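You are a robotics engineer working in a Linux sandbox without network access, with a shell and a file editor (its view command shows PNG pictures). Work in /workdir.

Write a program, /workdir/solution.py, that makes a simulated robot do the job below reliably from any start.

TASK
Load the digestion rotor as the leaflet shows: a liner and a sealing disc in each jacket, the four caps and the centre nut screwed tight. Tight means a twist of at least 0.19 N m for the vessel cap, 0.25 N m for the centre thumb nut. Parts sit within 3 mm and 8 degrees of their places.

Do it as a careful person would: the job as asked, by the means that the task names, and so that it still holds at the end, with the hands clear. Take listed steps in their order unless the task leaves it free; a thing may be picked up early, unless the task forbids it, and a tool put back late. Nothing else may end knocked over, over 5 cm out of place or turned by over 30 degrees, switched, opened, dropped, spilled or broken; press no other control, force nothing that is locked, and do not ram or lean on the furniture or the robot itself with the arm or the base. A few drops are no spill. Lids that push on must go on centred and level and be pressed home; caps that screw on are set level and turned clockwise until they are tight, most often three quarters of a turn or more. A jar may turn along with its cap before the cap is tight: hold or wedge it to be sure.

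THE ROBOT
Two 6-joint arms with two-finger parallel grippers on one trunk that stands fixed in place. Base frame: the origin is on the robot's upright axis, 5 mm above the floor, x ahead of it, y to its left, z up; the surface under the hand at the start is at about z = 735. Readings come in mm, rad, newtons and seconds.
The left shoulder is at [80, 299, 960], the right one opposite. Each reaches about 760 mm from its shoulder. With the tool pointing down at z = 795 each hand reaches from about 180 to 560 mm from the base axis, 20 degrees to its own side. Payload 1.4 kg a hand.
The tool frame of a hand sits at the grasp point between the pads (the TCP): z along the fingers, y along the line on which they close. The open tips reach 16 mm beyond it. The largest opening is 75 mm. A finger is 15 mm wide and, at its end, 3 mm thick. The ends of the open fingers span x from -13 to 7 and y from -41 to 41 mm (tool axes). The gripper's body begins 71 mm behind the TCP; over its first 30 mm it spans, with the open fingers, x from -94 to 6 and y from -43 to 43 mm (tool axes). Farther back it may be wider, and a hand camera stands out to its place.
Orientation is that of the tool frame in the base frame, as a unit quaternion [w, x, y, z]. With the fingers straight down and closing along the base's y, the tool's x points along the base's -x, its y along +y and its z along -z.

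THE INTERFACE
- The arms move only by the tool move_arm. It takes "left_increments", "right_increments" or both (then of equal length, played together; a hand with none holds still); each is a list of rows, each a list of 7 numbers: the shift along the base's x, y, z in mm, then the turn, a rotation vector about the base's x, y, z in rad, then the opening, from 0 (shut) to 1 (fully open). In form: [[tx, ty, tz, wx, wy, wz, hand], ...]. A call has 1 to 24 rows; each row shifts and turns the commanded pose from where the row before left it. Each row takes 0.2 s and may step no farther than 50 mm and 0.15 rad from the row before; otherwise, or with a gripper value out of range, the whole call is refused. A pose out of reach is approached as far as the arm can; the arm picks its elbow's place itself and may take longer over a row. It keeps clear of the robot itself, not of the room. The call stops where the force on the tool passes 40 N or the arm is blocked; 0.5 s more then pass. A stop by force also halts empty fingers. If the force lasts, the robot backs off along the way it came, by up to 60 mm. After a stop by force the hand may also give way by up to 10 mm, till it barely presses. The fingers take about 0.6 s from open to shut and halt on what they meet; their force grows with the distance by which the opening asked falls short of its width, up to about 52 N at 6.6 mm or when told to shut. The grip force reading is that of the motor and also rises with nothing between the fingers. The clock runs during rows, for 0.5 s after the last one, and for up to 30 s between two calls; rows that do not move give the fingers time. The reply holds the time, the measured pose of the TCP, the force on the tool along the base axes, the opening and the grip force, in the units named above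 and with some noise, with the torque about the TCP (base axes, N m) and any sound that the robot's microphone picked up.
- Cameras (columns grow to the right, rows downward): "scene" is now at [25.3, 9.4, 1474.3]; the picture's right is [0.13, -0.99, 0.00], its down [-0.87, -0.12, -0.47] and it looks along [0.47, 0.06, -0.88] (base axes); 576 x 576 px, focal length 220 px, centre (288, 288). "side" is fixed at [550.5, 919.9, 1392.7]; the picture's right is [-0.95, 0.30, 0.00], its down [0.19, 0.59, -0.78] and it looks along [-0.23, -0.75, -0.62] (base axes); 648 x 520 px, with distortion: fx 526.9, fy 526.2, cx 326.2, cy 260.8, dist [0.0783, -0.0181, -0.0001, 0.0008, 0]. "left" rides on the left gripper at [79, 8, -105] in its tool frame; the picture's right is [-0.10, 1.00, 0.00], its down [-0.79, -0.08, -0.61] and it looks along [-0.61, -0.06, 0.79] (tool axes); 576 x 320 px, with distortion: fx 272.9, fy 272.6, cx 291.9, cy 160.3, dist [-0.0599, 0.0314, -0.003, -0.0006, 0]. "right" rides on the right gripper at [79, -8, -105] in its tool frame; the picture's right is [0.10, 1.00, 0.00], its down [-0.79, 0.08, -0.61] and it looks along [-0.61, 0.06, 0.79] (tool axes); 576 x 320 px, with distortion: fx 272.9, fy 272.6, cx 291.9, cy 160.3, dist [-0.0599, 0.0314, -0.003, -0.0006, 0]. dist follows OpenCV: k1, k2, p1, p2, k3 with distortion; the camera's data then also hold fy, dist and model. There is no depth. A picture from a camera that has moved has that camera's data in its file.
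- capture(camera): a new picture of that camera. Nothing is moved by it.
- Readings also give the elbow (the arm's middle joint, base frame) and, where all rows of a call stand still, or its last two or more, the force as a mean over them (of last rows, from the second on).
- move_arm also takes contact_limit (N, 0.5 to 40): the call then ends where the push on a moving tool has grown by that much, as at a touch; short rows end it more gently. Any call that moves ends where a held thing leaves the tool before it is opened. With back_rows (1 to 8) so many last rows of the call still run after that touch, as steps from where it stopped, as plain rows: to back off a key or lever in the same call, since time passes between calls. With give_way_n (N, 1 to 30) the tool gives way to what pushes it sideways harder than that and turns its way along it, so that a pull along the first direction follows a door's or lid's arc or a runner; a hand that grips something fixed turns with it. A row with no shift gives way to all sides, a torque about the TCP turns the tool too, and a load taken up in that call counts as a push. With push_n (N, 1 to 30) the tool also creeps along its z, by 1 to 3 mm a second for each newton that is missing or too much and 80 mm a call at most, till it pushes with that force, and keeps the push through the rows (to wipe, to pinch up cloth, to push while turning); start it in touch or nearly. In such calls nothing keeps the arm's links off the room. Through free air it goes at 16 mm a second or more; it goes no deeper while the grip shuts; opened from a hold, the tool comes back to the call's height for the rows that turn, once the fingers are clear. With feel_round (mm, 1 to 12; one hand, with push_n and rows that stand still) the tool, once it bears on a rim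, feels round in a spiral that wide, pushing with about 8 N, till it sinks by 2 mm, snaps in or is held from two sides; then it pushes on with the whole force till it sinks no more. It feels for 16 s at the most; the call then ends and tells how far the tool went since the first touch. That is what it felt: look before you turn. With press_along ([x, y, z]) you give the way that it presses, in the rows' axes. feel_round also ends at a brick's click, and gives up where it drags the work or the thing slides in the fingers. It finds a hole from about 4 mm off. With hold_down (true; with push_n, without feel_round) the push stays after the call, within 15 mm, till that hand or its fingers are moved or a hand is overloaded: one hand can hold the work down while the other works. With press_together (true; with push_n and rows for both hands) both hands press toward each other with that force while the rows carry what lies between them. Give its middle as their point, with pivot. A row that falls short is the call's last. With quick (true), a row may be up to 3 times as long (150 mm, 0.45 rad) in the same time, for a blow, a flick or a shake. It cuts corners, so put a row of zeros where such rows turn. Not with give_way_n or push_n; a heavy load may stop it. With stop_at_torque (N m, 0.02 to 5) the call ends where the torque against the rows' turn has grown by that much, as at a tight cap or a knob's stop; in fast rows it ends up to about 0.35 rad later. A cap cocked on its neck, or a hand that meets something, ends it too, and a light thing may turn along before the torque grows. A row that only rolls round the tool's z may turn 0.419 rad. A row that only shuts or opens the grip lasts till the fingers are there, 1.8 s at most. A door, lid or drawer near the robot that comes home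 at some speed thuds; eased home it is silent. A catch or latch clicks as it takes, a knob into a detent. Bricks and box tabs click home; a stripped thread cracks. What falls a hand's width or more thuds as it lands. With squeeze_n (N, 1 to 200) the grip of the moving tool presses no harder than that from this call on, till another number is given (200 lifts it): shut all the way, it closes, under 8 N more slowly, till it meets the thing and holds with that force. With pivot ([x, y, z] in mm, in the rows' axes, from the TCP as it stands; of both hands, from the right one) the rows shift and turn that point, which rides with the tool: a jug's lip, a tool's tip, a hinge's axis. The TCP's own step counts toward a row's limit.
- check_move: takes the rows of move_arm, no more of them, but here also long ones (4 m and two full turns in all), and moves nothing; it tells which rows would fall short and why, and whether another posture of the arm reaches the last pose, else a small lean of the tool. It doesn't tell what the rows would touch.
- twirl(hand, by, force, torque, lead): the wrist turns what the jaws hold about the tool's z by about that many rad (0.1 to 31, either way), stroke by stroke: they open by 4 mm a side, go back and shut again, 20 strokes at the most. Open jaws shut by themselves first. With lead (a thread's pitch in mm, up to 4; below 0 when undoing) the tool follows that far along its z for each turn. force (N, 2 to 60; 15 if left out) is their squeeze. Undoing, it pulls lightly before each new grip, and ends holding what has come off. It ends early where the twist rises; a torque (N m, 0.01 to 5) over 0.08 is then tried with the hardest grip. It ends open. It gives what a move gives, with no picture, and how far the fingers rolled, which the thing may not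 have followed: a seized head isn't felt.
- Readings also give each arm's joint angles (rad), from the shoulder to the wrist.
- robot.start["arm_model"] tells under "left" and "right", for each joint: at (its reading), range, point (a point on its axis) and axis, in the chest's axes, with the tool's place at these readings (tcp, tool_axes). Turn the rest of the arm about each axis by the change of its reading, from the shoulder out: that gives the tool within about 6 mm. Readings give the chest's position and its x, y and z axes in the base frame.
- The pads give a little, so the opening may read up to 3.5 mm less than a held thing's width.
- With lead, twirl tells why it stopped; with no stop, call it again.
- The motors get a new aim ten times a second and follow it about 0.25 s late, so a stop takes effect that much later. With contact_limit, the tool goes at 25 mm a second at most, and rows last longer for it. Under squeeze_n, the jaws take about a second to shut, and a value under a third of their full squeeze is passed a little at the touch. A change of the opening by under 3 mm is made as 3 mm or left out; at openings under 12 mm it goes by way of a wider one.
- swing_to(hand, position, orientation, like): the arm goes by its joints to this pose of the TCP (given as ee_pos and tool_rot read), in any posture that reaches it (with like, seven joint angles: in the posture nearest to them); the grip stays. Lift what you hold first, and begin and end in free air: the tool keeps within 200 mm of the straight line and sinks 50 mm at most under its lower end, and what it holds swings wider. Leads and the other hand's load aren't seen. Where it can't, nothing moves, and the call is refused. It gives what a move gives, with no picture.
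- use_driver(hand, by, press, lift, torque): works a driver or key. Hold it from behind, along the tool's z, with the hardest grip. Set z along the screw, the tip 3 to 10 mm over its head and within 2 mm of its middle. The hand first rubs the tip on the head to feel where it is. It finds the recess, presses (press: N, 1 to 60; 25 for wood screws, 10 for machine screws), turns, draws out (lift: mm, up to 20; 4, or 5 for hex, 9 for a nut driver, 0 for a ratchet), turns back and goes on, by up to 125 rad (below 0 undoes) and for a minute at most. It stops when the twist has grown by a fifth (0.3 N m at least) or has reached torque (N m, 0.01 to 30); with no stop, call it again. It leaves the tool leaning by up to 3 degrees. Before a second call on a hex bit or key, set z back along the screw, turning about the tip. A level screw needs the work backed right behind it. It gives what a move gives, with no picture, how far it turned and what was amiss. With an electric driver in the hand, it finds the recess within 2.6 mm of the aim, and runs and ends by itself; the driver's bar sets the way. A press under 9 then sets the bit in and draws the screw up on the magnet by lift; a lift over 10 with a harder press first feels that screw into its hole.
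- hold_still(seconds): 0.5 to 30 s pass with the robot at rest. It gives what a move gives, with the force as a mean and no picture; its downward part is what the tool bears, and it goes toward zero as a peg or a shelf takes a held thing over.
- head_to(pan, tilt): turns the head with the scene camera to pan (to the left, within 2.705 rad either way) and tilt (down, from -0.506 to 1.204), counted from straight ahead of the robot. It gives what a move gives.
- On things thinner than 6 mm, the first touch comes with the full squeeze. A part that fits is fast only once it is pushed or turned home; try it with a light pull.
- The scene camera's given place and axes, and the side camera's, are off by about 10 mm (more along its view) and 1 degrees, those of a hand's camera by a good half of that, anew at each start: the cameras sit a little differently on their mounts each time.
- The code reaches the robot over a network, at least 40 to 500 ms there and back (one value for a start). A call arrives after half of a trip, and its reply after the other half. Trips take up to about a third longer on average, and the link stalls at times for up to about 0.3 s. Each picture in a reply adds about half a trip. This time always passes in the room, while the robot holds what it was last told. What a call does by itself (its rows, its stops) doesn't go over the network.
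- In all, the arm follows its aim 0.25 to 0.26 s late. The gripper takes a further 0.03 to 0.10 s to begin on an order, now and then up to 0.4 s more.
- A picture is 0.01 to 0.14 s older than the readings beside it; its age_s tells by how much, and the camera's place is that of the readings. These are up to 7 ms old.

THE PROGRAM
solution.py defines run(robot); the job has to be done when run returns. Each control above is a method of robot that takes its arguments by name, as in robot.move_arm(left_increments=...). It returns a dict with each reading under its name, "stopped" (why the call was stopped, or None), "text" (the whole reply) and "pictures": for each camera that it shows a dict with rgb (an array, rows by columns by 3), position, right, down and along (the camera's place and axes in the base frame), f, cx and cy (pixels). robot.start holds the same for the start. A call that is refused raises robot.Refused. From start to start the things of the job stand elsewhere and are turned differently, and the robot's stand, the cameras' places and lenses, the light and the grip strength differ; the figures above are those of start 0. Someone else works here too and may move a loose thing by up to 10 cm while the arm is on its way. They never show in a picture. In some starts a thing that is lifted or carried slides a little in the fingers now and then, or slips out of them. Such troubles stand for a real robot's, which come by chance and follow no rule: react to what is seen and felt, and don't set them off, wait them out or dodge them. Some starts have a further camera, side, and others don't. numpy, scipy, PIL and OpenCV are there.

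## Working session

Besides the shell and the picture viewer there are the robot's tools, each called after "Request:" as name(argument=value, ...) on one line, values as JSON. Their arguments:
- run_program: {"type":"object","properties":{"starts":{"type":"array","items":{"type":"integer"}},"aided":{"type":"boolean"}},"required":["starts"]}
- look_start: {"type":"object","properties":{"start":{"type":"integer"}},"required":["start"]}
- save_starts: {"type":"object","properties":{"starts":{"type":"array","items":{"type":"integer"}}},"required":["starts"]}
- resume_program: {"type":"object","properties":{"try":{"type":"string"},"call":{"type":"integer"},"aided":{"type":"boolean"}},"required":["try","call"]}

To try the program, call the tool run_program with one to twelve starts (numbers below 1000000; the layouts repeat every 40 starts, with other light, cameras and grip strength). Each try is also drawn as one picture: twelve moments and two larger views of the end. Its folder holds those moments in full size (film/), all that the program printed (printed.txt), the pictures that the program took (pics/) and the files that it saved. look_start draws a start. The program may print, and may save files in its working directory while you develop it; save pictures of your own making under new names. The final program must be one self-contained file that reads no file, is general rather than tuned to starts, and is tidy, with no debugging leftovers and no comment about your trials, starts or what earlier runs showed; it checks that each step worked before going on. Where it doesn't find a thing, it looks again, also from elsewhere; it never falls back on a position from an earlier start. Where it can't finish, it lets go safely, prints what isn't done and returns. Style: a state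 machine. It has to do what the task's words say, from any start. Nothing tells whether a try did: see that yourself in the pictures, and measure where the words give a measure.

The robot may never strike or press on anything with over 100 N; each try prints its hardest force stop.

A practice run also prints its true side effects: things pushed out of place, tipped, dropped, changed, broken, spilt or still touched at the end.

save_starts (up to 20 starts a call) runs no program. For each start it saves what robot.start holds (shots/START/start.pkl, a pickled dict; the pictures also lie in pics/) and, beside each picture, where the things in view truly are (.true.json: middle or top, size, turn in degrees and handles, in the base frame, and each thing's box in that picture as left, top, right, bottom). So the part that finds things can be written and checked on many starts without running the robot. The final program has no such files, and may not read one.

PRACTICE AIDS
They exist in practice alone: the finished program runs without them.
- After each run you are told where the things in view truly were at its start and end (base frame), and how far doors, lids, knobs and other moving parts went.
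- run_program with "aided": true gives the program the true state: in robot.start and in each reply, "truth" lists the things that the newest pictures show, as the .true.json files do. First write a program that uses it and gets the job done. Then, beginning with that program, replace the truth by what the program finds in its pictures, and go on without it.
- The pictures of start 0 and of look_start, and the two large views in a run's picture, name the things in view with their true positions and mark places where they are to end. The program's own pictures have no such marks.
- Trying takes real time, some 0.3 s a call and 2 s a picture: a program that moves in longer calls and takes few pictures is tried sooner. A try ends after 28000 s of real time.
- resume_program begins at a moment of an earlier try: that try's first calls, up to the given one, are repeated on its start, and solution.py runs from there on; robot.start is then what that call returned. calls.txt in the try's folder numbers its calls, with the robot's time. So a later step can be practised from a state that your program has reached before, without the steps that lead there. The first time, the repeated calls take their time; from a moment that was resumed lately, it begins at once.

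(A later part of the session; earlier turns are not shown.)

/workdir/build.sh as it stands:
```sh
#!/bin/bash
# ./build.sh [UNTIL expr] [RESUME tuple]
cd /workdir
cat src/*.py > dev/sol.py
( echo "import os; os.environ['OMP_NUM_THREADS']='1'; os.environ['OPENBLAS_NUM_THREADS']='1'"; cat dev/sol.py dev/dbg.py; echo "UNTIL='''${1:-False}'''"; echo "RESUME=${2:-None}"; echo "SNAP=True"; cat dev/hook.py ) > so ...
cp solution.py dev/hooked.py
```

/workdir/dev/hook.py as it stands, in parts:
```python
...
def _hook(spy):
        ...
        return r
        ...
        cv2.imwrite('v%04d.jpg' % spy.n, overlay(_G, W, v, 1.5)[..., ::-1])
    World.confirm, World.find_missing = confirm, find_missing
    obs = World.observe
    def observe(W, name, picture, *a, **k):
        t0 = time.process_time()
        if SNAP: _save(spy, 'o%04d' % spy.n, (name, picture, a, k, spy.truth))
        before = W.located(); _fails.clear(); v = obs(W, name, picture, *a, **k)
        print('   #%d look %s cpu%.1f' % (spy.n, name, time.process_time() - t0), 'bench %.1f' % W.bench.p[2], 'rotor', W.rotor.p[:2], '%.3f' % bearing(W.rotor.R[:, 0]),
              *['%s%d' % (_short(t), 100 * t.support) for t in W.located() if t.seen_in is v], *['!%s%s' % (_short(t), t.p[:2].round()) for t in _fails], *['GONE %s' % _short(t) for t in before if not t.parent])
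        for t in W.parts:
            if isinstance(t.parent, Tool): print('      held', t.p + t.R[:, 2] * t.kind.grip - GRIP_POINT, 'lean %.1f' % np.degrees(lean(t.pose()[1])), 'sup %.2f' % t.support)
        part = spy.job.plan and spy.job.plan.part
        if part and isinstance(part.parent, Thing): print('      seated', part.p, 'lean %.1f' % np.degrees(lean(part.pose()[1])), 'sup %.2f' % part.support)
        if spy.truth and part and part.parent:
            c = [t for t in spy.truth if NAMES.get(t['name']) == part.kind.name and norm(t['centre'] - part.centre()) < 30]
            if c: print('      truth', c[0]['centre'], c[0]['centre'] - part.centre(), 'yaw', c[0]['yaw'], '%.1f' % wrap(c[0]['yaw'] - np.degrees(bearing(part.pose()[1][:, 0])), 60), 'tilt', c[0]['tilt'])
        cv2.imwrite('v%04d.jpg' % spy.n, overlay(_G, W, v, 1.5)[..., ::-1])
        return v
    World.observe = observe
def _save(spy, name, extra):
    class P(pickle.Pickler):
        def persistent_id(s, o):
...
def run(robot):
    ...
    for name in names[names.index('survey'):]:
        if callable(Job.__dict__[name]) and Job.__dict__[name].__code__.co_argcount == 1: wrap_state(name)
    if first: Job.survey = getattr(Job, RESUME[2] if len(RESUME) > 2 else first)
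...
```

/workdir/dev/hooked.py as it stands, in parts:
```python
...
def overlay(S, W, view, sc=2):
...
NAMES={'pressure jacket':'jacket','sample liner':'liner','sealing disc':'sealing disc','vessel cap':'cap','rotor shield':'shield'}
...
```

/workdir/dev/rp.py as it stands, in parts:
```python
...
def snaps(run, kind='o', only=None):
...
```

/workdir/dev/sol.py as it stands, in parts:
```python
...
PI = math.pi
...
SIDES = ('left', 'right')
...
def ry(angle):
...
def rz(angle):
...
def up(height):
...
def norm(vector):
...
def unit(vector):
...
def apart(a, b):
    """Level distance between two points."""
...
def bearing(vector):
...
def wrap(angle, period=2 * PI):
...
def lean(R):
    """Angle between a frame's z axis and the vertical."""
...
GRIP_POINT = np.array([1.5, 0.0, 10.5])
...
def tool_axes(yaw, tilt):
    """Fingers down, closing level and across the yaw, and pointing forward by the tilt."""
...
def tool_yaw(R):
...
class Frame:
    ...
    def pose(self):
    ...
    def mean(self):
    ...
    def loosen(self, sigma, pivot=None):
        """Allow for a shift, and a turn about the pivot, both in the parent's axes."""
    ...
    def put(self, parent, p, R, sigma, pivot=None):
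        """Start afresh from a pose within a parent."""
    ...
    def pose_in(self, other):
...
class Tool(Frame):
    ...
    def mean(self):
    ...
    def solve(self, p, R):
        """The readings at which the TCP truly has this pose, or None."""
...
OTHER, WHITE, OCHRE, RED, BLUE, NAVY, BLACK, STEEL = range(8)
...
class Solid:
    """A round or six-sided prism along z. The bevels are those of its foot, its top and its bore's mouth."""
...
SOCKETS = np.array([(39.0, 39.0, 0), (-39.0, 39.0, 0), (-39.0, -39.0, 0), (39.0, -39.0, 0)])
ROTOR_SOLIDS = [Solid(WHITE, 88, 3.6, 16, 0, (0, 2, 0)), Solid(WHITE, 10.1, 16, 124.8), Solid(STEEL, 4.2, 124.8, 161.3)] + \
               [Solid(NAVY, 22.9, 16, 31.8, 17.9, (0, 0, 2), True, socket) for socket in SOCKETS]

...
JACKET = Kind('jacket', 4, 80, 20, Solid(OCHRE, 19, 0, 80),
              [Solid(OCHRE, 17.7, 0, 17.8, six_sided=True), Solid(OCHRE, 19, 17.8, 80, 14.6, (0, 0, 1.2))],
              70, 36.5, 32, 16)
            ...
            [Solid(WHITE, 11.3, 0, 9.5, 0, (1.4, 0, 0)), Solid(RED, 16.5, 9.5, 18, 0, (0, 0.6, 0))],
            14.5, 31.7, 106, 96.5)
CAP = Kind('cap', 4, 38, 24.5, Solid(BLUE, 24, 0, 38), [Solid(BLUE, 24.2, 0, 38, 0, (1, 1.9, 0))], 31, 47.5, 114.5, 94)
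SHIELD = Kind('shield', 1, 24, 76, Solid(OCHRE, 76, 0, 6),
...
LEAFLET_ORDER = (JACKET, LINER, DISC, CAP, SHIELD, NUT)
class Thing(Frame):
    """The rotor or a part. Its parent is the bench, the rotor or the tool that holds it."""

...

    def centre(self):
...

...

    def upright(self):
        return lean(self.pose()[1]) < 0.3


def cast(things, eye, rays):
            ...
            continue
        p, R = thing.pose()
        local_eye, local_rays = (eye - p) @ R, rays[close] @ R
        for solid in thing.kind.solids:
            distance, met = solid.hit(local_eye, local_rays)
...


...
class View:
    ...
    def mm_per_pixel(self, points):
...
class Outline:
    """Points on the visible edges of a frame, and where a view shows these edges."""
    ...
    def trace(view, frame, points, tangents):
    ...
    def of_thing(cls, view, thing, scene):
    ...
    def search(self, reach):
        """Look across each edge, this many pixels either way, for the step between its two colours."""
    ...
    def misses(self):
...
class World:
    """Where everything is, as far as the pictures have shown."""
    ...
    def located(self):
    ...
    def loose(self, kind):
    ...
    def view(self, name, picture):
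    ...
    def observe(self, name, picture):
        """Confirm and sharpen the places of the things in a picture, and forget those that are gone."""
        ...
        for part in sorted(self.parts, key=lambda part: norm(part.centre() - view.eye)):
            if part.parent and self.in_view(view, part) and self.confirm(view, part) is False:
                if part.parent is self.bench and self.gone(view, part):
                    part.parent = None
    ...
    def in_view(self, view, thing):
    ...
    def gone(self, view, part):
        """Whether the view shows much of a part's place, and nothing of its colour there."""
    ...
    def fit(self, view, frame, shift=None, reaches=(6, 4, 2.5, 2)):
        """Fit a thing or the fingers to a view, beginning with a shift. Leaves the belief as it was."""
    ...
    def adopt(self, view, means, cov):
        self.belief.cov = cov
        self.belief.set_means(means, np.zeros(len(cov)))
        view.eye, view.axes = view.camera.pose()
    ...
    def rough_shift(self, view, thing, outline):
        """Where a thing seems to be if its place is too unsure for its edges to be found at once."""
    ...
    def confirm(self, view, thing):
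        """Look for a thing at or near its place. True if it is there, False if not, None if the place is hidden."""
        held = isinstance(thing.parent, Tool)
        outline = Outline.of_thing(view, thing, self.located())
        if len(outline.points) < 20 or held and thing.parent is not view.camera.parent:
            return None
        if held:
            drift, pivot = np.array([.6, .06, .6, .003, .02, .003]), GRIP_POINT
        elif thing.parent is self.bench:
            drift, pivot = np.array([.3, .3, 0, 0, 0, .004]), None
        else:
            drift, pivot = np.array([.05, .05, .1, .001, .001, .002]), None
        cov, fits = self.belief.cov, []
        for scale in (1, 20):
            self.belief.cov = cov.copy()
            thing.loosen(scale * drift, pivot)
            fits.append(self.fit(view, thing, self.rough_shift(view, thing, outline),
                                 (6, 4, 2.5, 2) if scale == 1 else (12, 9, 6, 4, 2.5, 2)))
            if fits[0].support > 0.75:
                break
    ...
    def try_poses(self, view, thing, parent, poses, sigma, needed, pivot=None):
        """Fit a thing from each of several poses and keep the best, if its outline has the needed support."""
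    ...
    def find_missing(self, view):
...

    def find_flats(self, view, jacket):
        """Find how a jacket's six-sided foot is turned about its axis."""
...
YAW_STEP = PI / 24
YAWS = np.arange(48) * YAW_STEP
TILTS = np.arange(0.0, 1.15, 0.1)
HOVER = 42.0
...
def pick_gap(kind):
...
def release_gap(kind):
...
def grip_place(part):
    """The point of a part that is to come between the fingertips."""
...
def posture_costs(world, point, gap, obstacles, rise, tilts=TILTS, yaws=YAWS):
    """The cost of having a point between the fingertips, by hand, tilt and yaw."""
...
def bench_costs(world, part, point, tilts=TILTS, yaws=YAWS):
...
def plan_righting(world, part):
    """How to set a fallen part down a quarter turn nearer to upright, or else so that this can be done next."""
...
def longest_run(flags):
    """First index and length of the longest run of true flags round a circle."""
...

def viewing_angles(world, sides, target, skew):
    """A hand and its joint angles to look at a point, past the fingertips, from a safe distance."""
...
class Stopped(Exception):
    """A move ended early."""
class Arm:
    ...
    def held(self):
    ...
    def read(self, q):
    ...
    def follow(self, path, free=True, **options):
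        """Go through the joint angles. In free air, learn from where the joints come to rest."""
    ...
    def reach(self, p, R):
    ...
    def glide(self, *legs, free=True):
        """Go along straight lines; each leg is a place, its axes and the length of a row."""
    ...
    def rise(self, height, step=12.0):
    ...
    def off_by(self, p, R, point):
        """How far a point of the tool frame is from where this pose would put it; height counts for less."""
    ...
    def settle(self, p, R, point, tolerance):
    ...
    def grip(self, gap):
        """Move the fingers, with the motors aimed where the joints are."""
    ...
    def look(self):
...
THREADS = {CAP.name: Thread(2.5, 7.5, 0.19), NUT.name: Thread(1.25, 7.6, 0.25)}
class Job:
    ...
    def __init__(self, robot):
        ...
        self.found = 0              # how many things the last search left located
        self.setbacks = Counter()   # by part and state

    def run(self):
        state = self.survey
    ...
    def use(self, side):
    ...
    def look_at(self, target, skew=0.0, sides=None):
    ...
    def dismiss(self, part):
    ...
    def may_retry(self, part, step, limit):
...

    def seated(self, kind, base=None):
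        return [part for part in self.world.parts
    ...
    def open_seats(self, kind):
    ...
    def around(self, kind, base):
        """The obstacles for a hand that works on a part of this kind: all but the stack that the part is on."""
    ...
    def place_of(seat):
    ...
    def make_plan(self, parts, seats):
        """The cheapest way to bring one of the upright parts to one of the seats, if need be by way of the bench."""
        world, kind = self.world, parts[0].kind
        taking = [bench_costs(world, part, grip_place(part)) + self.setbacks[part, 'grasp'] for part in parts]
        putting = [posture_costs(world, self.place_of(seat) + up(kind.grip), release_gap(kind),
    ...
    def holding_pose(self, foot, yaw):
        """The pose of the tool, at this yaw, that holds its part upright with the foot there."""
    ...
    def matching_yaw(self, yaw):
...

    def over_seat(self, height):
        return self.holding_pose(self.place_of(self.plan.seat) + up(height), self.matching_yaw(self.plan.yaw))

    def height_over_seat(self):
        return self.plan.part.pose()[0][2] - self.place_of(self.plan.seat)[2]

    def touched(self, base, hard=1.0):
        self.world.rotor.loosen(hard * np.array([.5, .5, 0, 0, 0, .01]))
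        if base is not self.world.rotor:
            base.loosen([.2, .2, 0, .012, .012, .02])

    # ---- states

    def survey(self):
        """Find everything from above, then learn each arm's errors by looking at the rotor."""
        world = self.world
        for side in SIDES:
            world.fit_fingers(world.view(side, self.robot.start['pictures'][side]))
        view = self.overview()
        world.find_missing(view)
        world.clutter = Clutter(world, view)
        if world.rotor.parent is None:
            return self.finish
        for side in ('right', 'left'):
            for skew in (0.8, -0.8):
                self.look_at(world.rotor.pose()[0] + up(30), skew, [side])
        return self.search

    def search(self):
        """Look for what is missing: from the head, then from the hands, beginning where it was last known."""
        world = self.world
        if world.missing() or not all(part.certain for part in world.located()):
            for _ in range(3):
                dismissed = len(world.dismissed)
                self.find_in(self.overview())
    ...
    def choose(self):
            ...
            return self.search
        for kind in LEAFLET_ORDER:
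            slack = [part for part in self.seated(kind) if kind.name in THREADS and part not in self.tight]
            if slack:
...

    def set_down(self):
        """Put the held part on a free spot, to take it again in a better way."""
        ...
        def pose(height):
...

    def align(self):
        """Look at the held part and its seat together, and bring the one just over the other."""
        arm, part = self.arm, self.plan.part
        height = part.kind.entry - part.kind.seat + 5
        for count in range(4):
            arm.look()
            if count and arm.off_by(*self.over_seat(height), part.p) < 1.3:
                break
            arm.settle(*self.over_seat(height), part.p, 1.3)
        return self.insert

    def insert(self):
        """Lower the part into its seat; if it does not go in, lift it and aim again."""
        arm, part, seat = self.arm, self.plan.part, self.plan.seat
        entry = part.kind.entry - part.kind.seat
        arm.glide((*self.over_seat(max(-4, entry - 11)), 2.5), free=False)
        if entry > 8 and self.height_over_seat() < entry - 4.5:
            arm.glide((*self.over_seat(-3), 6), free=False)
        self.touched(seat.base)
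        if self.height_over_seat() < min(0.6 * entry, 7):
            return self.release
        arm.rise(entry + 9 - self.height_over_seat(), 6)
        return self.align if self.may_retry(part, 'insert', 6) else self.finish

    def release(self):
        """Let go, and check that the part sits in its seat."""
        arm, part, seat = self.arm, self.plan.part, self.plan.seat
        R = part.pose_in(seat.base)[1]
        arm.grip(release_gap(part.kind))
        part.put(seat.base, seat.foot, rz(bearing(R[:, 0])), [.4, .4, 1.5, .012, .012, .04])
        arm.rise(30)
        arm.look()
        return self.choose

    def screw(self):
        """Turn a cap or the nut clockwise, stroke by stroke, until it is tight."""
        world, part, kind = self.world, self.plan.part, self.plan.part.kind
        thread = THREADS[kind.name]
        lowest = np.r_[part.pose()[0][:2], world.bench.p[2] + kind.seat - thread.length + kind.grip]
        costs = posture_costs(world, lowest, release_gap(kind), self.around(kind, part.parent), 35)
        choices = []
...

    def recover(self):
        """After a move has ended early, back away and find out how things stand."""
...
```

View /workdir/v/a.png

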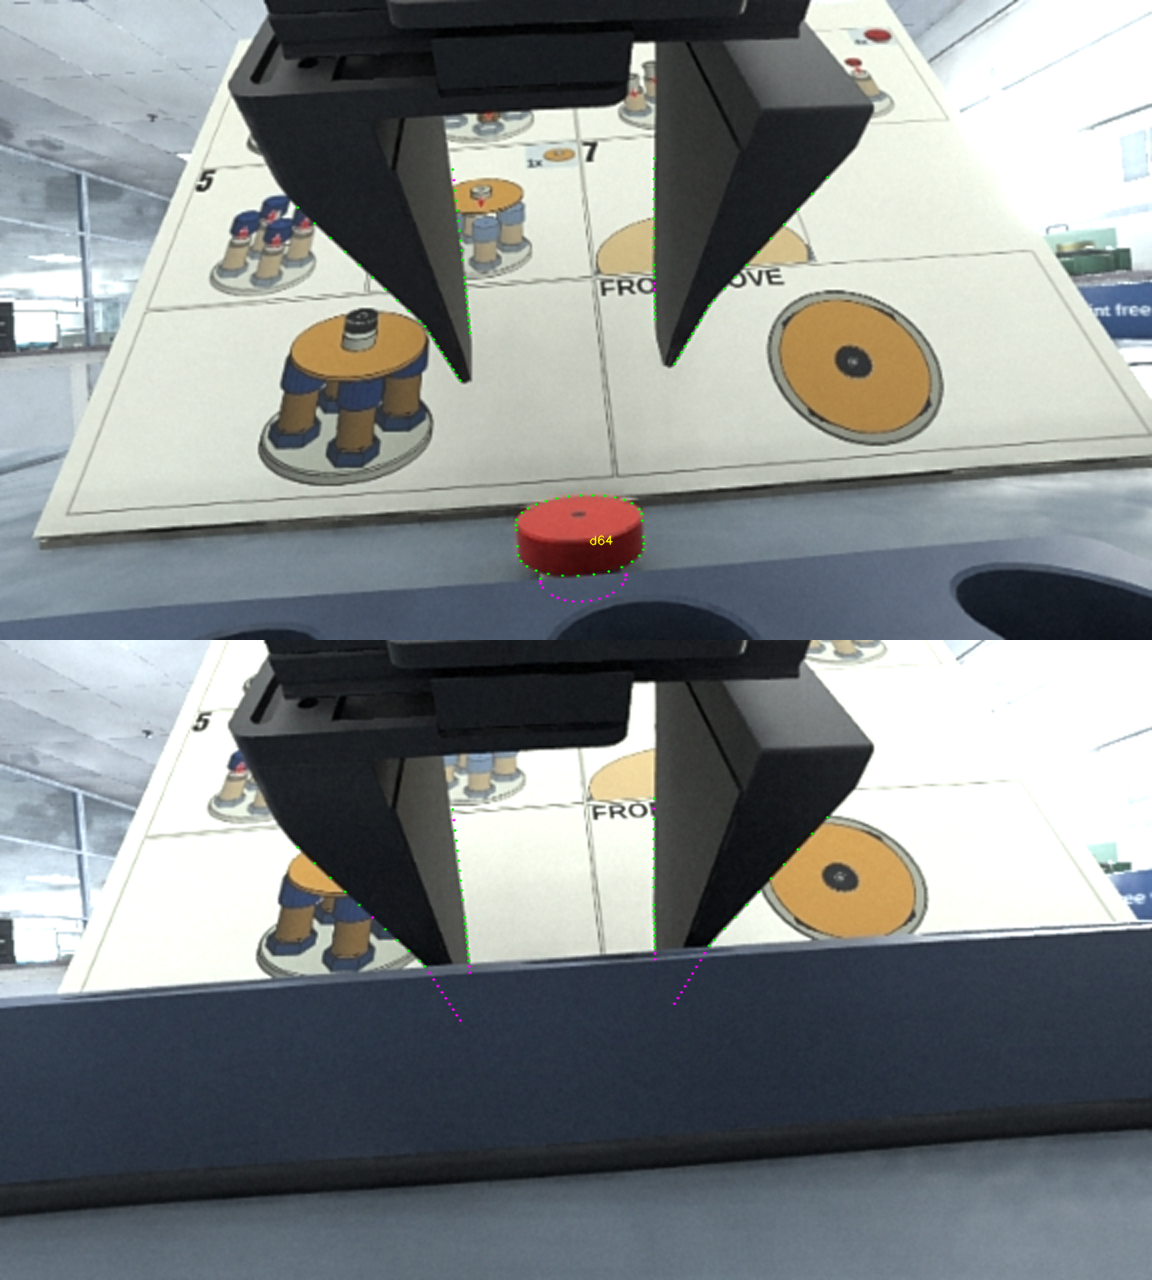

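```bash
cd /workdir; cat > dev/ed.py <<'E'
import glob
def sub(old,new,count=1):
    hits=[f for f in glob.glob('/workdir/src/*.py') if old in open(f).read()]
    assert len(hits)==1,(len(hits),old[:80])
    s=open(hits[0]).read(); assert count==0 or s.count(old)==count,(s.count(old),old[:80])
    open(hits[0],'w').write(s.replace(old,new))
def block(start,end,new):
    hits=[f for f in glob.glob('/workdir/src/*.py') if start in open(f).read()]
    assert len(hits)==1,(len(hits),start)
    s=open(hits[0]).read(); assert s.count(start)==1,start
    a=s.index(start); b=s.index(end,a+len(start)) if end else len(s)
    open(hits[0],'w').write(s[:a]+new+s[b:])
E
cp -r src /tmp/src_019; cd dev; python - <<'E'
from ed import *
sub("            14.5, 31.7, 106, 96.5)","            17, 31.7, 106, 96.5)")
sub('''    def upright(self):
''','''    def rides_on(self, base):
        return self is base or isinstance(self.parent, Thing) and self.parent.rides_on(base)

    def upright(self):
''')
sub('''    """The rotor or a part. Its parent is the bench, the rotor or the tool that holds it."""''','''    """The rotor or a part. Its parent is the bench, the thing that it sits on or the tool that holds it."""''')
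sub('''        p, R = thing.pose()
        pieces = [solid.outline((view.eye - p) @ R) for solid in thing.kind.solids]
''','''        """The outline of a thing together with all that sits on it."""
        pieces = []
        for member in (other for other in scene if other.rides_on(thing)):
            (p, R), (at, axes) = member.pose(), member.pose_in(thing)
            for solid in member.kind.solids:
                corners, points, tangents = solid.outline((view.eye - p) @ R)
                pieces.append((corners @ axes.T + at, points @ axes.T + at, tangents @ axes.T))
''')
sub('''            if part.parent and self.in_view(view, part) and self.confirm(view, part) is False:
''','''            if part.parent in (self.bench, rotor, view.camera.parent) and self.in_view(view, part) and \\
                    self.confirm(view, part) is False:
''')
block('''        held = isinstance(thing.parent, Tool)
        outline =''','''        self.belief.cov = cov
        best = fits[-1]''','''        outline = Outline.of_thing(view, thing, self.located())
        if len(outline.points) < 20:
            return None
        if thing.parent is view.camera.parent:
            drift, pivot = np.array([.5, .06, .5, .003, .012, .003]), GRIP_POINT
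        else:
            drift, pivot = np.array([.3, .3, 0, 0, 0, .004]) * (thing.parent is self.bench), None
        cov, fits = self.belief.cov, []
        for scale in (1, 20):
            self.belief.cov = cov.copy()
            thing.loosen(scale * drift, pivot)
            fits.append(self.fit(view, thing, self.rough_shift(view, thing, outline),
                                 (6, 4, 2.5, 2) if scale == 1 else (12, 9, 6, 4, 2.5, 2)))
            if fits[0].support > 0.75 or not drift.any():
                break
''')
E
cd ..; ./build.sh; cd dev; cat > w1.py <<'E'
# residuals of the seated stacks per solid, from close views
from rp import *
import collections
res=collections.defaultdict(list); errs=[]
for run in ('019_start0','019_start7','019_start11'):
    for n,j,(name,pic,a,k,truth) in snaps(run):
        W=j.world
        if name=='scene' or len(j.seated(JACKET))<2 or n%3==0: continue
        for t in W.parts:
            if isinstance(t.parent,Thing):
                foot=SOCKETS[np.argmin(norm(SOCKETS-t.p))]+up(16) if t.kind is JACKET else up(t.kind.seat-16)
                t.put(t.parent,foot,rz(bearing(t.R[:,0])),[.25,.25,.1,0,0,0] if t.kind is JACKET else [0]*6)
        t0=time.time(); v=W.observe(name,pic); dt=time.time()-t0
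        if W.rotor.seen_in is not v: continue
        o=Outline.of_thing(v,W.rotor,W.located()); o.search(2.5); m=o.misses(); pl,px,nr=Outline.trace(v,W.rotor,o.points,o.tangents)
        s=v.mm_per_pixel(pl); cen=np.vstack([SOCKETS,[0,0,0]]); d=norm(o.points[:,None,:2]-cen[:,:2]); i=d.argmin(1); r=d.min(1)
        out=unit((o.points-cen[i])*[1,1,0]); sign=np.sign(((Outline.trace(v,W.rotor,o.points+out,o.tangents)[1]-px)*nr).sum(1))
        for k in np.flatnonzero((abs(o.tangents[:,2])>.9)&(o.trust>.3)):
            res[(round(r[k],1),int(o.points[k,2]//12*12) if 18<r[k]<20 else 0,int(s[k]/.2))].append(m[k]*sign[k]*s[k])
        h=j.arm.held()
        if h and j.plan.seat and j.plan.seat.base is not W.rotor:
            b=j.plan.seat.base
            T=lambda t:[u['centre']-t.centre() for u in truth if NAMES.get(u['name'])==t.kind.name and norm(u['centre']-t.centre())<20]
            if T(h) and T(b): e=(T(h)[0]-T(b)[0])@rz(j.plan.yaw); errs.append(e); print(run,n,h.kind.name,'%.2f %.2f %.2f'%(W.rotor.support,b.support,h.support),e,'%.2f'%dt) if n%4==0 else 0
print(np.mean(errs,0),np.std(errs,0))
for k in sorted(res):
    if len(res[k])>60: print(k[0],k[1],k[2],len(res[k]),'%.2f'%np.median(res[k]),end=' | ')
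E
python w1.py
```

```text
019_start0 148 liner 0.70 0.84 0.72 [-0.2 -0.2 -0.3] 0.29
019_start0 224 sealing disc 0.81 0.85 0.99 [-0.3 -0.5  1. ] 0.41
019_start0 256 sealing disc 0.72 0.92 0.83 [-0.2  1.   1.1] 0.40
019_start0 272 sealing disc 0.71 0.77 0.67 [-1.3  0.8  1.3] 0.46
019_start0 280 sealing disc 0.72 0.71 0.81 [-1.1  0.1  0.8] 0.45
019_start0 292 sealing disc 0.72 0.76 0.78 [-1.5  0.3  1.2] 0.40
019_start7 220 liner 0.87 0.81 0.82 [-2.  -0.2  0.3] 0.26
019_start7 256 sealing disc 0.93 0.93 0.92 [-0.6 -0.2  0.3] 0.28
019_start7 280 sealing disc 0.93 0.91 0.95 [-1.3  0.   0.5] 0.30
019_start7 304 sealing disc 0.76 0.85 0.75 [-0.6  0.3  0.3] 0.26
019_start7 320 cap 0.87 0.81 0.92 [ 1.1  0.9 -0.7] 0.27
019_start7 332 cap 0.81 0.82 0.90 [ 1.7  0.8 -1.2] 0.28
019_start7 352 cap 0.82 0.82 0.90 [ 1.7  1.2 -1.2] 0.26
019_start11 176 liner 0.87 0.92 0.89 [-0.9  0.3 -0.3] 0.27
019_start11 200 liner 0.83 0.88 0.82 [-2.2 -0.9 -0.7] 0.15
019_start11 236 liner 0.91 0.77 0.77 [-1.   0.2 -0.2] 0.21
[-0.4  0.2 -0. ] [1.2 0.5 0.9]
4.2 0 1 205 0.40 | 4.2 0 2 491 0.22 | 4.2 0 3 872 0.34 | 4.2 0 6 116 -0.04 | 10.1 0 2 142 -0.00 | 10.1 0 3 337 0.16 | 18.8 84 3 63 -0.06 | 18.9 48 4 109 -0.31 | 18.9 60 3 94 -0.49 | 18.9 60 4 133 -0.22 | 18.9 72 3 76 -0.39 | 18.9 72 4 63 -0.28 | 18.9 84 3 156 -0.09 | 18.9 84 4 68 -0.22 | 19.0 36 4 88 0.14 | 19.0 48 4 151 -0.33 | 19.0 60 3 126 -0.31 | 19.0 60 4 160 -0.27 | 19.0 72 3 93 -0.46 | 19.0 72 4 99 -0.34 | 19.0 84 2 72 -0.12 | 19.0 84 3 166 -0.10 | 19.0 84 4 87 -0.16 | 19.1 48 4 73 -0.39 | 19.1 60 3 75 -0.38 | 19.1 60 4 76 -0.25 | 19.1 72 3 64 -0.47 | 19.1 84 3 123 -0.27 | 26.4 0 3 159 0.09 | 26.4 0 4 581 0.20 | 26.4 0 5 303 0.12 | 
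```

```bash
cd /workdir/dev; python - <<'E'
from ed import *
sub("Solid(WHITE, 10.1, 16, 124.8), Solid(STEEL, 4.2, 124.8, 161.3)]","Solid(WHITE, 10.1, 16, 124.8), Solid(STEEL, 4.5, 124.8, 161.3)]")
sub("Solid(NAVY, 22.9, 16,","Solid(NAVY, 23, 16,")
sub("Solid(OCHRE, 19, 17.8, 80, 14.6","Solid(OCHRE, 18.75, 17.8, 80, 14.6")
sub("[Solid(BLUE, 24.2, 0, 38","[Solid(BLUE, 24.35, 0, 38")
block('''    def find_flats(self, view, jacket):''',None,'''    def find_held(self, view, part):
        """Find a part that has slid or swung in the fingers."""
        down = -part.parent.pose()[1][2]
        poses = [(GRIP_POINT + ry(swing) @ (part.p - GRIP_POINT) + slide * down, ry(swing) @ part.R)
                 for swing in np.arange(-4, 5) * 0.2 for slide in (0, 8)]
        return self.try_poses(view, part, part.parent, poses, [6, .4, 6, .02, .15, .02], 0.6, GRIP_POINT)

    def find_seated(self, view, part, base, foot, R):
        """Find a part in its seat or caught above it."""
        heights = np.arange(0, part.kind.entry - part.kind.seat + 8, 5)
        return self.try_poses(view, part, base, [(foot + up(height), R) for height in heights], [.7, .7, 4, .06, .06, .05], 0.55)

    def find_flats(self, view, jacket):
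        """Find how a jacket's six-sided foot is turned about its axis, if the view shows its lower edge."""
        R, scores, angles = jacket.R, [], np.arange(30) * PI / 90
        for angle in angles:
            jacket.R = R @ rz(angle)
            outline = Outline.of_thing(view, jacket, self.located())
            if np.sum(outline.points[:, 2] < 1) < 8:
                break
            outline.search(2)
            scores.append(np.mean((outline.trust * np.exp(-0.5 * (outline.misses() / 0.7) ** 2))[outline.points[:, 2] < 19]))
        jacket.R = R
        if len(scores) == len(angles) and max(scores) > 0.3:
            jacket.R = R @ rz(angles[np.argmax(ndimage.gaussian_filter1d(scores, 1.5, mode='wrap'))])
            jacket.flats_known = True


''')
sub('''        self.setbacks = Counter()   # by part and state
''','''        self.setbacks = Counter()   # by part and state
        self.failed = []            # plans that did not work
''')
sub('''    def seated(self, kind, base=None):''','''    def failures(self, part):
        return [plan for plan in self.failed if plan.part is part]

    def taking_costs(self, part):
        costs = bench_costs(self.world, part, grip_place(part))
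        for plan in self.failures(part):
            likeness = np.exp(-(wrap(YAWS - plan.yaw) / 0.5) ** 2 - ((TILTS[:, None] - plan.tilt) / 0.3) ** 2)
            costs += 1 + 2 * likeness * np.equal(SIDES, plan.side)[:, None, None]
        return costs

    def seated(self, kind, base=None):''')
sub("[bench_costs(world, part, grip_place(part)) + self.setbacks[part, 'grasp'] for part in parts]","[self.taking_costs(part) for part in parts]")
block('''    def over_seat(self, height):''','''    # ---- states''','''    def over_seat(self, height):
        """The pose that holds the part over its seat; after two misses the aim is varied."""
        misses = self.setbacks[self.plan.part, 'insert']
        shift, twist = (rz(2.4 * misses) @ [1.4, 0, 0], 0.04 * misses * (-1) ** misses) if misses > 1 else (0, 0)
        return self.holding_pose(self.place_of(self.plan.seat) + up(height) + shift, self.matching_yaw(self.plan.yaw) + twist)

    def height_over_seat(self):
        return self.plan.part.pose()[0][2] - self.place_of(self.plan.seat)[2]

    def touched_rotor(self, hard=1.0):
        self.world.rotor.loosen(hard * np.array([.5, .5, 0, 0, 0, .01]))

    def misfit(self, foot):
        """Look at the part just let go: how far it is from sitting level with its foot there. None if it is gone."""
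        world, part, base = self.world, self.plan.part, self.plan.seat.base
        R, misfit = rz(bearing(part.pose_in(base)[1][:, 0])), 0.0
        part.parent = None
        view = self.arm.look()
        if world.find_seated(view, part, base, foot, R):
            misfit = max(abs(part.p[2] - foot[2]), 22 * lean(part.R))
        if misfit < 2.4:
            part.put(base, foot, R, [.3, .3, .1, 0, 0, .02] if base is world.rotor else np.zeros(6))
        return misfit if part.seen_in is view or not world.gone(view, part) else None

    def abandon(self):
        """Note that the plan did not work, and get the hand free for another."""
        self.failed.append(self.plan)
        if self.arm.held():
            self.plan.part.flats_known = False
            return self.set_down
        self.arm.rise(HOVER)
        return self.choose

''')
block('''        for kind in LEAFLET_ORDER:
            slack =''','''    def set_down(self):''','''        kind = next((kind for kind in LEAFLET_ORDER if self.open_seats(kind)), None)
        parts = [part for part in world.loose(kind) if len(self.failures(part)) < 10]
        parts = [part for part in parts if part.p[2] > 14 and part.upright()] or parts
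        upright = [part for part in parts if part.upright()]
        plans = [self.make_plan(upright, self.open_seats(kind))] if upright else []
        if not plans or plans[0].cost == math.inf:
            plans = [plan_righting(world, part) for part in parts if part not in upright]
        plans = [plan for plan in plans if plan.cost < math.inf]
        if not plans:
            return self.finish
        self.plan = plan = min(plans, key=lambda plan: plan.cost)
        return self.inspect if kind is JACKET and plan.seat and not plan.part.flats_known else self.approach

    def inspect(self):
        """See how the jacket's foot is turned, and plan the grasp accordingly."""
        jacket = self.plan.part
        for skew in (0, 0.9, -0.9):
            if jacket.parent and not jacket.flats_known:
                view = self.look_at(jacket.pose()[0] + up(20), skew, [self.plan.side])
                if view and jacket.seen_in is view:
                    self.world.find_flats(view, jacket)
        jacket.flats_known = True
        if jacket.parent:
            self.plan = self.make_plan([jacket], self.open_seats(JACKET))
        return self.approach if jacket.parent and self.plan.cost < math.inf else self.choose

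    def approach(self):
        """Bring the open hand over the part and look at it closely."""
        plan, part = self.plan, self.plan.part
        arm = self.use(plan.side)
        expected, R = grip_place(part), tool_axes(plan.yaw, plan.tilt)
        arm.gap = pick_gap(part.kind)
        arm.reach(expected + up(HOVER) - R @ GRIP_POINT, R)
        part.loosen([2, 2, 0, 0, 0, 0])
        view = arm.look()
        if part.seen_in is view and apart(grip_place(part), expected) < 12:
            return self.grasp
        self.failed.append(plan)
        if part.seen_in is not view:
            self.dismiss(part)
            self.world.find_missing(view)
        return self.choose

    def grasp(self):
        """Lower the fingers round the part, shut them, check the width between them, and lift."""
        arm, part, kind = self.arm, self.plan.part, self.plan.part.kind
        expected, R = grip_place(part), tool_axes(self.plan.yaw, self.plan.tilt)
        arm.glide((expected + up(24) - R @ GRIP_POINT, R, 10), (expected - R @ GRIP_POINT, R, 6))
        view = arm.look()
        part.parent = self.world.bench      # from so low down, something else may hide it
        if arm.off_by(grip_place(part) - R @ GRIP_POINT, R, GRIP_POINT) > 10:
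            return self.abandon()
        if kind is JACKET and part.seen_in is view:
            self.world.find_flats(view, part)
        arm.settle(grip_place(part) - R @ GRIP_POINT, R, GRIP_POINT, 1.8)
        arm.grip(0)
        if abs(arm.tool.gap - kind.width) > 4:
            arm.grip(pick_gap(kind))
            return self.abandon()
        p, axes = part.pose_in(arm.tool)
        p[1] -= (p + axes[:, 2] * kind.grip)[1]
        part.put(arm.tool, p, axes, [1, .4, 1, .012, .015, .02], GRIP_POINT)
        arm.rise(40)
        self.setbacks[part, 'insert'] = 0
        return self.carry if self.plan.seat else self.set_down

''')
block('''    def align(self):''','''    def recover(self):''','''    def align(self):
        """Look at the held part and its seat together, and bring the one just over the other."""
        arm, part = self.arm, self.plan.part
        height = part.kind.entry - part.kind.seat + 5
        for count in range(4):
            view = arm.look()
            if part.seen_in is not view and not self.world.find_held(view, part):
                return self.abandon()
            if arm.off_by(*self.over_seat(self.height_over_seat()), np.array([0, 0, -100])) > 20:
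                return self.carry if self.may_retry(part, 'align', 8) else self.abandon()
            if count and arm.off_by(*self.over_seat(height), part.p) < 1.3:
                break
            arm.settle(*self.over_seat(height), part.p, 1.3)
        return self.insert

    def insert(self):
        """Lower the part into its seat; if it does not go in, lift it and aim again."""
        arm, part = self.arm, self.plan.part
        entry = part.kind.entry - part.kind.seat
        arm.glide((*self.over_seat(max(-4, entry - 11)), 2.5), free=False)
        if entry > 8 and self.height_over_seat() < entry - 4.5:
            arm.glide((*self.over_seat(-3), 6), free=False)
        self.touched_rotor()
        if self.height_over_seat() < min(0.6 * entry, 7):
            return self.release
        arm.rise(entry + 9 - self.height_over_seat(), 6)
        return self.align if self.may_retry(part, 'insert', 6) else self.abandon()

    def release(self):
        """Let go, and check that the part sits in its seat."""
        arm, part = self.arm, self.plan.part
        arm.grip(release_gap(part.kind))
        part.put(self.world.bench, *part.pose_in(self.world.bench), np.zeros(6))
        arm.rise(30)
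        misfit = self.misfit(self.plan.seat.foot)
        if misfit is not None and misfit < 2.4:
            return self.screw if part.kind.name in THREADS else self.choose
        return self.take_back(misfit)

    def take_back(self, misfit):
        """Count a part that does not sit in its seat as loose, or as lost."""
        part, bench = self.plan.part, self.world.bench
        part.put(bench, *part.pose_in(bench), [2, 2, 2, .05, .05, .05])
        if misfit is None:
            self.dismiss(part)
        self.failed.append(self.plan)
        return self.choose

    def screw(self):
        """Turn a cap or the nut clockwise, stroke by stroke, until it is tight."""
        part, seat, kind = self.plan.part, self.plan.seat, self.plan.part.kind
        thread = THREADS[kind.name]
        lowest = self.place_of(seat) + up(kind.grip - thread.length)
        costs = posture_costs(self.world, lowest, release_gap(kind), self.around(kind, seat.base), 35)
        side, tilt, low, high = best_stroke(costs, self.arm.side)
        arm, full, turned, stops = self.use(side), 2 * PI * thread.length / thread.pitch, 0.0, 0
        print('stroke', arm.side, tilt, low, high)

        def pose(yaw, rise=0.0):
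            R = tool_axes(yaw, tilt)
            return grip_place(part) + up(rise - 1) - R @ GRIP_POINT, R

        def arc(start, end, step, rise=0.0):
            yaws = np.linspace(start, end, math.ceil(abs(end - start) / step + 1e-6) + 1)[1:]
            return [arm.tool.solve(*pose(yaw, rise)) for yaw in yaws]

        def yaw_now():
            return (low + high) / 2 + wrap(tool_yaw(arm.tool.pose()[1]) - (low + high) / 2)

        arm.gap = release_gap(kind)
        arm.reach(*pose((low + high) / 2, 28))
        arm.look()
        arm.glide((*pose((low + high) / 2), 6))
        while stops < 2 and turned < full + 8:
            start = (low + high) / 2 if stops else high
            arm.follow(arc(yaw_now(), start, 0.3), quick=True)
            self.touched_rotor(1 + 4 * stops)
            arm.look()
            arm.settle(*pose(start), GRIP_POINT, 2.5)
            arm.grip(0)
            slow_from = start if stops else min(start, max(low, start + turned - full + 1))
            path = (arc(start, slow_from, 0.22, -1.5) if slow_from < start else []) + \\
                (arc(slow_from, low, 0.04, -1.5) if slow_from > low else [])
            try:
                arm.follow(path, free=False, quick=slow_from < start, stop_at_torque=thread.torque + 0.05)
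                stops = 0
            except Stopped:
                stops = stops + 1 if start - yaw_now() < 0.3 else 1
            turned += start - yaw_now()
            print('turned %.2f of %.2f stops %d' % (turned, full, stops))
            part.p = seat.foot - up(thread.length * min(1.0, turned / full))
            arm.grip(release_gap(kind))
        arm.rise(30)
        self.touched_rotor(5)
        misfit = self.misfit(seat.foot - up(thread.length))
        if stops < 2 or misfit is None or misfit > 2.4:
            return self.finish
        self.tight.add(part)
        return self.choose

''')
sub('''def viewing_angles(''','''def best_stroke(costs, side):
    """The hand, the tilt and the range of yaws with which to turn something about the vertical."""
    choices = []
    for limit in (7, 15, 40):
        for s, t in np.ndindex(costs.shape[:2]):
            first, count = longest_run(costs[s, t] < limit)
            if count > 2:
                cost = 60 / (count - 1) + 0.4 * np.roll(costs[s, t], -first)[:count].mean() + 0.5 * (SIDES[s] != side) + limit
                choices.append((cost, SIDES[s], TILTS[t], first * YAW_STEP, (first + count - 1) * YAW_STEP))
    if not choices:
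        raise Stopped('there is no room to turn the hand')
    return min(choices)[1:]


def viewing_angles(''')
E
python - <<'E'
s=open('/workdir/dev/hook.py').read()
s=s.replace("""        if part and isinstance(part.parent, Thing): print('      seated', part.p, 'lean %.1f' % np.degrees(lean(part.pose()[1])), 'sup %.2f' % part.support)
""","")
s=s.replace("""'tilt', c[0]['tilt'])
""","""'tilt', c[0]['tilt'])
            seat = spy.job.plan.seat
            if c and seat and isinstance(part.parent, Tool):
                ref = [u['centre'] - b.centre() for b in spy.job.seated(JACKET) for u in spy.truth if u['name'] == 'pressure jacket' and norm(u['centre'] - b.centre()) < 25 and seat.base in (b, W.rotor)]
                if ref: print('      REL', part.kind.name.split()[-1], *((c[0]['centre'] - part.centre() - np.mean(ref, 0)) @ rz(spy.job.plan.yaw)).round(1), '%.1f' % spy.job.plan.tilt)
""")
s=s.replace("""    World.confirm, World.find_missing = confirm, find_missing
""","""    World.confirm, World.find_missing = confirm, find_missing
    fs, ff, fh = World.find_seated, World.find_flats, World.find_held
    def find_seated(W, v, t, base, foot, R):
        r = fs(W, v, t, base, foot, R); print('      SEATED', t.kind.name.split()[-1], r, *(t.p - foot).round(1), 'lean %.1f' % np.degrees(lean(t.R)), 'sup %.2f' % t.support)
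        cv2.imwrite('v%04d.jpg' % spy.n, overlay(_G, W, v, 1.5)[..., ::-1]); return r
    def find_flats(W, v, t):
        ff(W, v, t); c = [u for u in spy.truth or [] if u['name'] == 'pressure jacket' and norm(u['centre'] - t.centre()) < 30]
        print('      FLATS', t.flats_known, '%.2f' % v.mm_per_pixel(t.centre()), *['%.1f' % wrap(u['yaw'] - np.degrees(bearing(t.pose()[1][:, 0])), 60) for u in c])
    def find_held(W, v, t):
        r = fh(W, v, t); print('      FINDHELD', r, t.support); return r
    World.find_seated, World.find_flats, World.find_held = find_seated, find_flats, find_held
""")
s=s.replace("Job.__dict__[name].__code__.co_argcount == 1:","Job.__dict__[name].__code__.co_argcount == 1 and name != 'abandon':")
open('/workdir/dev/hook.py','w').write(s)
E
cd ..; ./build.sh; python -c "
import sys; sys.path.insert(0,'dev'); import sol, numpy as np; print(np.equal(sol.SIDES,'left'), np.__version__)"; python -m pyflakes dev/sol.py
```

```text
[ True False] 2.3.5
python3.13: No module named pyflakes
```

```bash
cd /workdir/dev; python - <<'E'
from ed import *
sub("            costs += 1 + 2 * likeness * np.equal(SIDES, plan.side)[:, None, None]\n","            costs[SIDES.index(plan.side)] += 2 * likeness\n            costs += 1\n")
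E
cd ..; ./build.sh
```

```text
(no output)
```

Request:
run_program(starts=[0,11,7,22], aided=true)

```text
start 0: the program ran to its end; ended at 1509 s after 847 calls; force stops 1, the hardest at 51 N; side effects: none; picture: runs/020_start0/film.png
truly, at the start (base frame, mm): pressure jacket middle [410.0, 337.0, 775.0], turned -40.0 degrees; sample liner middle [451.0, 263.0, 771.0], turned -116.0 degrees; sealing disc middle [207.0, -15.0, 744.0], turned 150.0 degrees; pressure jacket middle [598.0, 395.0, 775.0], turned 15.0 degrees; sample liner middle [316.0, 394.0, 771.0], turned -119.0 degrees; sealing disc middle [370.0, 199.0, 744.0], turned 57.0 degrees; pressure jacket middle [445.0, 482.0, 775.0], turned 100.0 degrees; sample liner middle [371.0, 492.0, 771.0], turned -125.0 degrees; sealing disc middle [605.0, 32.0, 744.0], turned 71.0 degrees; pressure jacket middle [678.0, 99.0, 775.0], turned -111.0 degrees; sample liner middle [255.0, 209.0, 771.0], turned 98.0 degrees; sealing disc middle [298.0, 8.0, 744.0], turned -138.0 degrees; rotor shield middle [426.0, -161.0, 747.0], turned -88.0 degrees; vessel cap middle [255.0, -85.0, 754.0], turned -103.0 degrees; vessel cap middle [465.0, -337.0, 754.0], turned 78.0 degrees; vessel cap middle [584.0, -360.0, 754.0], turned -101.0 degrees
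truly, at the end (base frame, mm): pressure jacket middle [475.0, 91.0, 791.0], turned -45.0 degrees; sample liner middle [456.0, 15.0, 805.0], turned -145.0 degrees; sealing disc middle [475.0, 91.0, 841.0], turned 91.0 degrees; pressure jacket middle [399.0, 109.0, 791.0], turned -46.0 degrees; sample liner middle [474.0, 91.0, 805.0], turned -143.0 degrees; sealing disc middle [399.0, 110.0, 841.0], turned 2.0 degrees; pressure jacket middle [456.0, 15.0, 791.0], turned 17.0 degrees; sample liner middle [399.0, 110.0, 805.0], turned 152.0 degrees; sealing disc middle [380.0, 33.0, 841.0], turned 118.0 degrees; pressure jacket middle [381.0, 33.0, 791.0], turned 77.0 degrees; sample liner middle [381.0, 33.0, 805.0], turned 55.0 degrees; sealing disc middle [456.0, 15.0, 841.0], turned -132.0 degrees; rotor shield middle [426.0, -161.0, 747.0], turned -88.0 degrees; vessel cap middle [456.0, 15.0, 839.0], turned -73.0 degrees; vessel cap middle [399.0, 109.0, 839.0], turned 173.0 degrees; vessel cap middle [381.0, 33.0, 839.0], turned -56.0 degrees
t1509 w2147 n847 [4, 4, 4, 4, 0, 0] 3 survey1 search5 choose28 inspec5 approa24 grasp19 carry21 align30 insert26 releas16 set_do1 screw4 recove1 finish1 report1

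start 11: the program ran to its end; ended at 1473 s after 1029 calls; force stops 0; side effects: none; picture: runs/020_start11/film.png
truly, at the start (base frame, mm): pressure jacket middle [365.0, 91.0, 790.0], turned -17.0 degrees; sample liner middle [470.0, 210.0, 786.0], turned -67.0 degrees; sealing disc middle [468.0, 146.0, 759.0], turned 36.0 degrees; pressure jacket middle [568.0, 305.0, 790.0], turned 162.0 degrees; sample liner middle [730.0, 55.0, 786.0], turned -112.0 degrees; sealing disc middle [753.0, 197.0, 759.0], turned -103.0 degrees; pressure jacket middle [544.0, 118.0, 790.0], turned 151.0 degrees; sample liner middle [577.0, 403.0, 786.0], turned 6.0 degrees; sealing disc middle [336.0, -169.0, 759.0], turned -173.0 degrees; pressure jacket middle [473.0, 366.0, 790.0], turned 96.0 degrees; sample liner middle [541.0, 235.0, 786.0], turned -9.0 degrees; sealing disc middle [478.0, 280.0, 759.0], turned 24.0 degrees; rotor shield middle [497.0, -235.0, 762.0], turned -111.0 degrees; vessel cap middle [655.0, -285.0, 769.0], turned 48.0 degrees; vessel cap middle [541.0, -523.0, 769.0], turned -177.0 degrees; vessel cap middle [740.0, -210.0, 769.0], turned -18.0 degrees
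truly, at the end (base frame, mm): pressure jacket middle [601.0, -70.0, 806.0], turned 14.0 degrees; sample liner middle [619.0, 6.0, 820.0], turned -127.0 degrees; sealing disc middle [602.0, -70.0, 856.0], turned 6.0 degrees; pressure jacket middle [543.0, 24.0, 806.0], turned 75.0 degrees; sample liner middle [602.0, -70.0, 820.0], turned -108.0 degrees; sealing disc middle [619.0, 6.0, 856.0], turned -167.0 degrees; pressure jacket middle [525.0, -52.0, 806.0], turned -166.0 degrees; sample liner middle [525.0, -52.0, 820.0], turned -22.0 degrees; sealing disc middle [525.0, -52.0, 856.0], turned -170.0 degrees; pressure jacket middle [619.0, 6.0, 806.0], turned 15.0 degrees; sample liner middle [544.0, 24.0, 820.0], turned -51.0 degrees; sealing disc middle [544.0, 23.0, 856.0], turned 38.0 degrees; rotor shield middle [573.0, -23.0, 886.0], turned -127.0 degrees; vessel cap middle [601.0, -70.0, 854.0], turned 114.0 degrees; vessel cap middle [525.0, -52.0, 854.0], turned -130.0 degrees; vessel cap middle [619.0, 6.0, 854.0], turned -11.0 degrees
t1473 w2472 n1029 [4, 4, 4, 4, 1, 1] 5 survey1 search3 choose23 inspec4 approa20 grasp19 carry18 align19 insert19 releas18 set_do1 screw5 finish1 report1

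start 7: the program ran to its end; ended at 1928 s after 1267 calls; force stops 0; side effects: none; picture: runs/020_start7/film.png
truly, at the start (base frame, mm): pressure jacket middle [576.0, 156.0, 781.0], turned 18.0 degrees; sample liner middle [318.0, 425.0, 777.0], turned -161.0 degrees; sealing disc middle [243.0, 116.0, 750.0], turned -165.0 degrees; pressure jacket middle [272.0, -12.0, 781.0], turned 31.0 degrees; sample liner middle [555.0, 356.0, 777.0], turned -145.0 degrees; sealing disc middle [293.0, 338.0, 750.0], turned 131.0 degrees; pressure jacket middle [408.0, 449.0, 781.0], turned 116.0 degrees; sample liner middle [553.0, 12.0, 777.0], turned -41.0 degrees; sealing disc middle [230.0, -174.0, 750.0], turned 5.0 degrees; pressure jacket middle [227.0, 255.0, 781.0], turned -122.0 degrees; sample liner middle [408.0, 149.0, 777.0], turned -108.0 degrees; sealing disc middle [312.0, 119.0, 750.0], turned -145.0 degrees; rotor shield middle [359.0, -287.0, 753.0], turned 105.0 degrees; vessel cap middle [451.0, -459.0, 760.0], turned -66.0 degrees; vessel cap middle [351.0, -509.0, 760.0], turned 14.0 degrees; vessel cap middle [616.0, -76.0, 760.0], turned 117.0 degrees
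truly, at the end (base frame, mm): pressure jacket middle [458.0, 40.0, 797.0], turned -148.0 degrees; sample liner middle [458.0, 40.0, 811.0], turned -179.0 degrees; sealing disc middle [381.0, 35.0, 847.0], turned 102.0 degrees; pressure jacket middle [462.0, -38.0, 797.0], turned 32.0 degrees; sample liner middle [462.0, -38.0, 811.0], turned 156.0 degrees; sealing disc middle [462.0, -39.0, 847.0], turned 34.0 degrees; pressure jacket middle [380.0, 35.0, 797.0], turned 33.0 degrees; sample liner middle [384.0, -42.0, 811.0], turned -43.0 degrees; sealing disc middle [458.0, 40.0, 847.0], turned 97.0 degrees; pressure jacket middle [384.0, -42.0, 797.0], turned 151.0 degrees; sample liner middle [380.0, 35.0, 811.0], turned -130.0 degrees; sealing disc middle [384.0, -42.0, 847.0], turned -172.0 degrees; rotor shield middle [359.0, -287.0, 753.0], turned 105.0 degrees; vessel cap middle [384.0, -42.0, 845.0], turned 1.0 degrees; vessel cap middle [458.0, 40.0, 845.0], turned 87.0 degrees; vessel cap middle [252.0, 77.0, 760.0], turned -70.0 degrees
t1928 w2787 n1267 [4, 4, 4, 3, 0, 0] 3 survey1 search4 choose34 inspec4 approa30 grasp30 carry31 align89 insert85 releas15 recove2 set_do12 screw3 finish1 report1

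start 22: the program ran to its end; ended at 452 s after 275 calls; force stops 0; side effects: none; picture: runs/020_start22/film.png
truly, at the start (base frame, mm): pressure jacket middle [335.0, 69.0, 782.0], turned 105.0 degrees; sample liner middle [387.0, 225.0, 778.0], turned 132.0 degrees; sealing disc middle [447.0, 101.0, 751.0], turned -37.0 degrees; pressure jacket middle [450.0, 199.0, 782.0], turned -43.0 degrees; sample liner middle [631.0, -54.0, 778.0], turned -97.0 degrees; sealing disc middle [367.0, 125.0, 751.0], turned 1.0 degrees; pressure jacket middle [637.0, 135.0, 782.0], turned 139.0 degrees; sample liner middle [468.0, 291.0, 778.0], turned -46.0 degrees; sealing disc middle [313.0, -20.0, 751.0], turned -39.0 degrees; pressure jacket middle [482.0, 429.0, 782.0], turned 79.0 degrees; sample liner middle [306.0, 193.0, 778.0], turned 80.0 degrees; sealing disc middle [217.0, -294.0, 751.0], turned 43.0 degrees; rotor shield middle [476.0, -286.0, 754.0], turned 74.0 degrees; vessel cap middle [244.0, -472.0, 761.0], turned -112.0 degrees; vessel cap middle [275.0, -239.0, 761.0], turned -3.0 degrees; vessel cap middle [582.0, -112.0, 761.0], turned 56.0 degrees
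truly, at the end (base frame, mm): pressure jacket middle [418.0, 1.0, 798.0], turned 76.0 degrees; sample liner middle [474.0, -94.0, 812.0], turned 164.0 degrees; sealing disc middle [419.0, 1.0, 848.0], turned -60.0 degrees; pressure jacket middle [474.0, -94.0, 798.0], turned 16.0 degrees; sample liner middle [418.0, 1.0, 812.0], turned -164.0 degrees; sealing disc middle [474.0, -94.0, 848.0], turned -5.0 degrees; pressure jacket middle [494.0, -18.0, 798.0], turned 76.0 degrees; sample liner middle [494.0, -18.0, 812.0], turned -128.0 degrees; sealing disc middle [399.0, -75.0, 848.0], turned -69.0 degrees; pressure jacket middle [398.0, -75.0, 798.0], turned 76.0 degrees; sample liner middle [399.0, -74.0, 812.0], turned 42.0 degrees; sealing disc middle [217.0, -294.0, 751.0], turned 43.0 degrees; rotor shield middle [476.0, -286.0, 754.0], turned 74.0 degrees; vessel cap middle [244.0, -472.0, 761.0], turned -112.0 degrees; vessel cap middle [275.0, -239.0, 761.0], turned -3.0 degrees; vessel cap middle [582.0, -112.0, 761.0], turned 56.0 degrees
t452 w523 n275 [4, 4, 3, 0, 0, 0] 0 survey1 search2 choose13 inspec4 approa11 grasp11 carry11 align11 insert11 releas11 finish1 report1
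```

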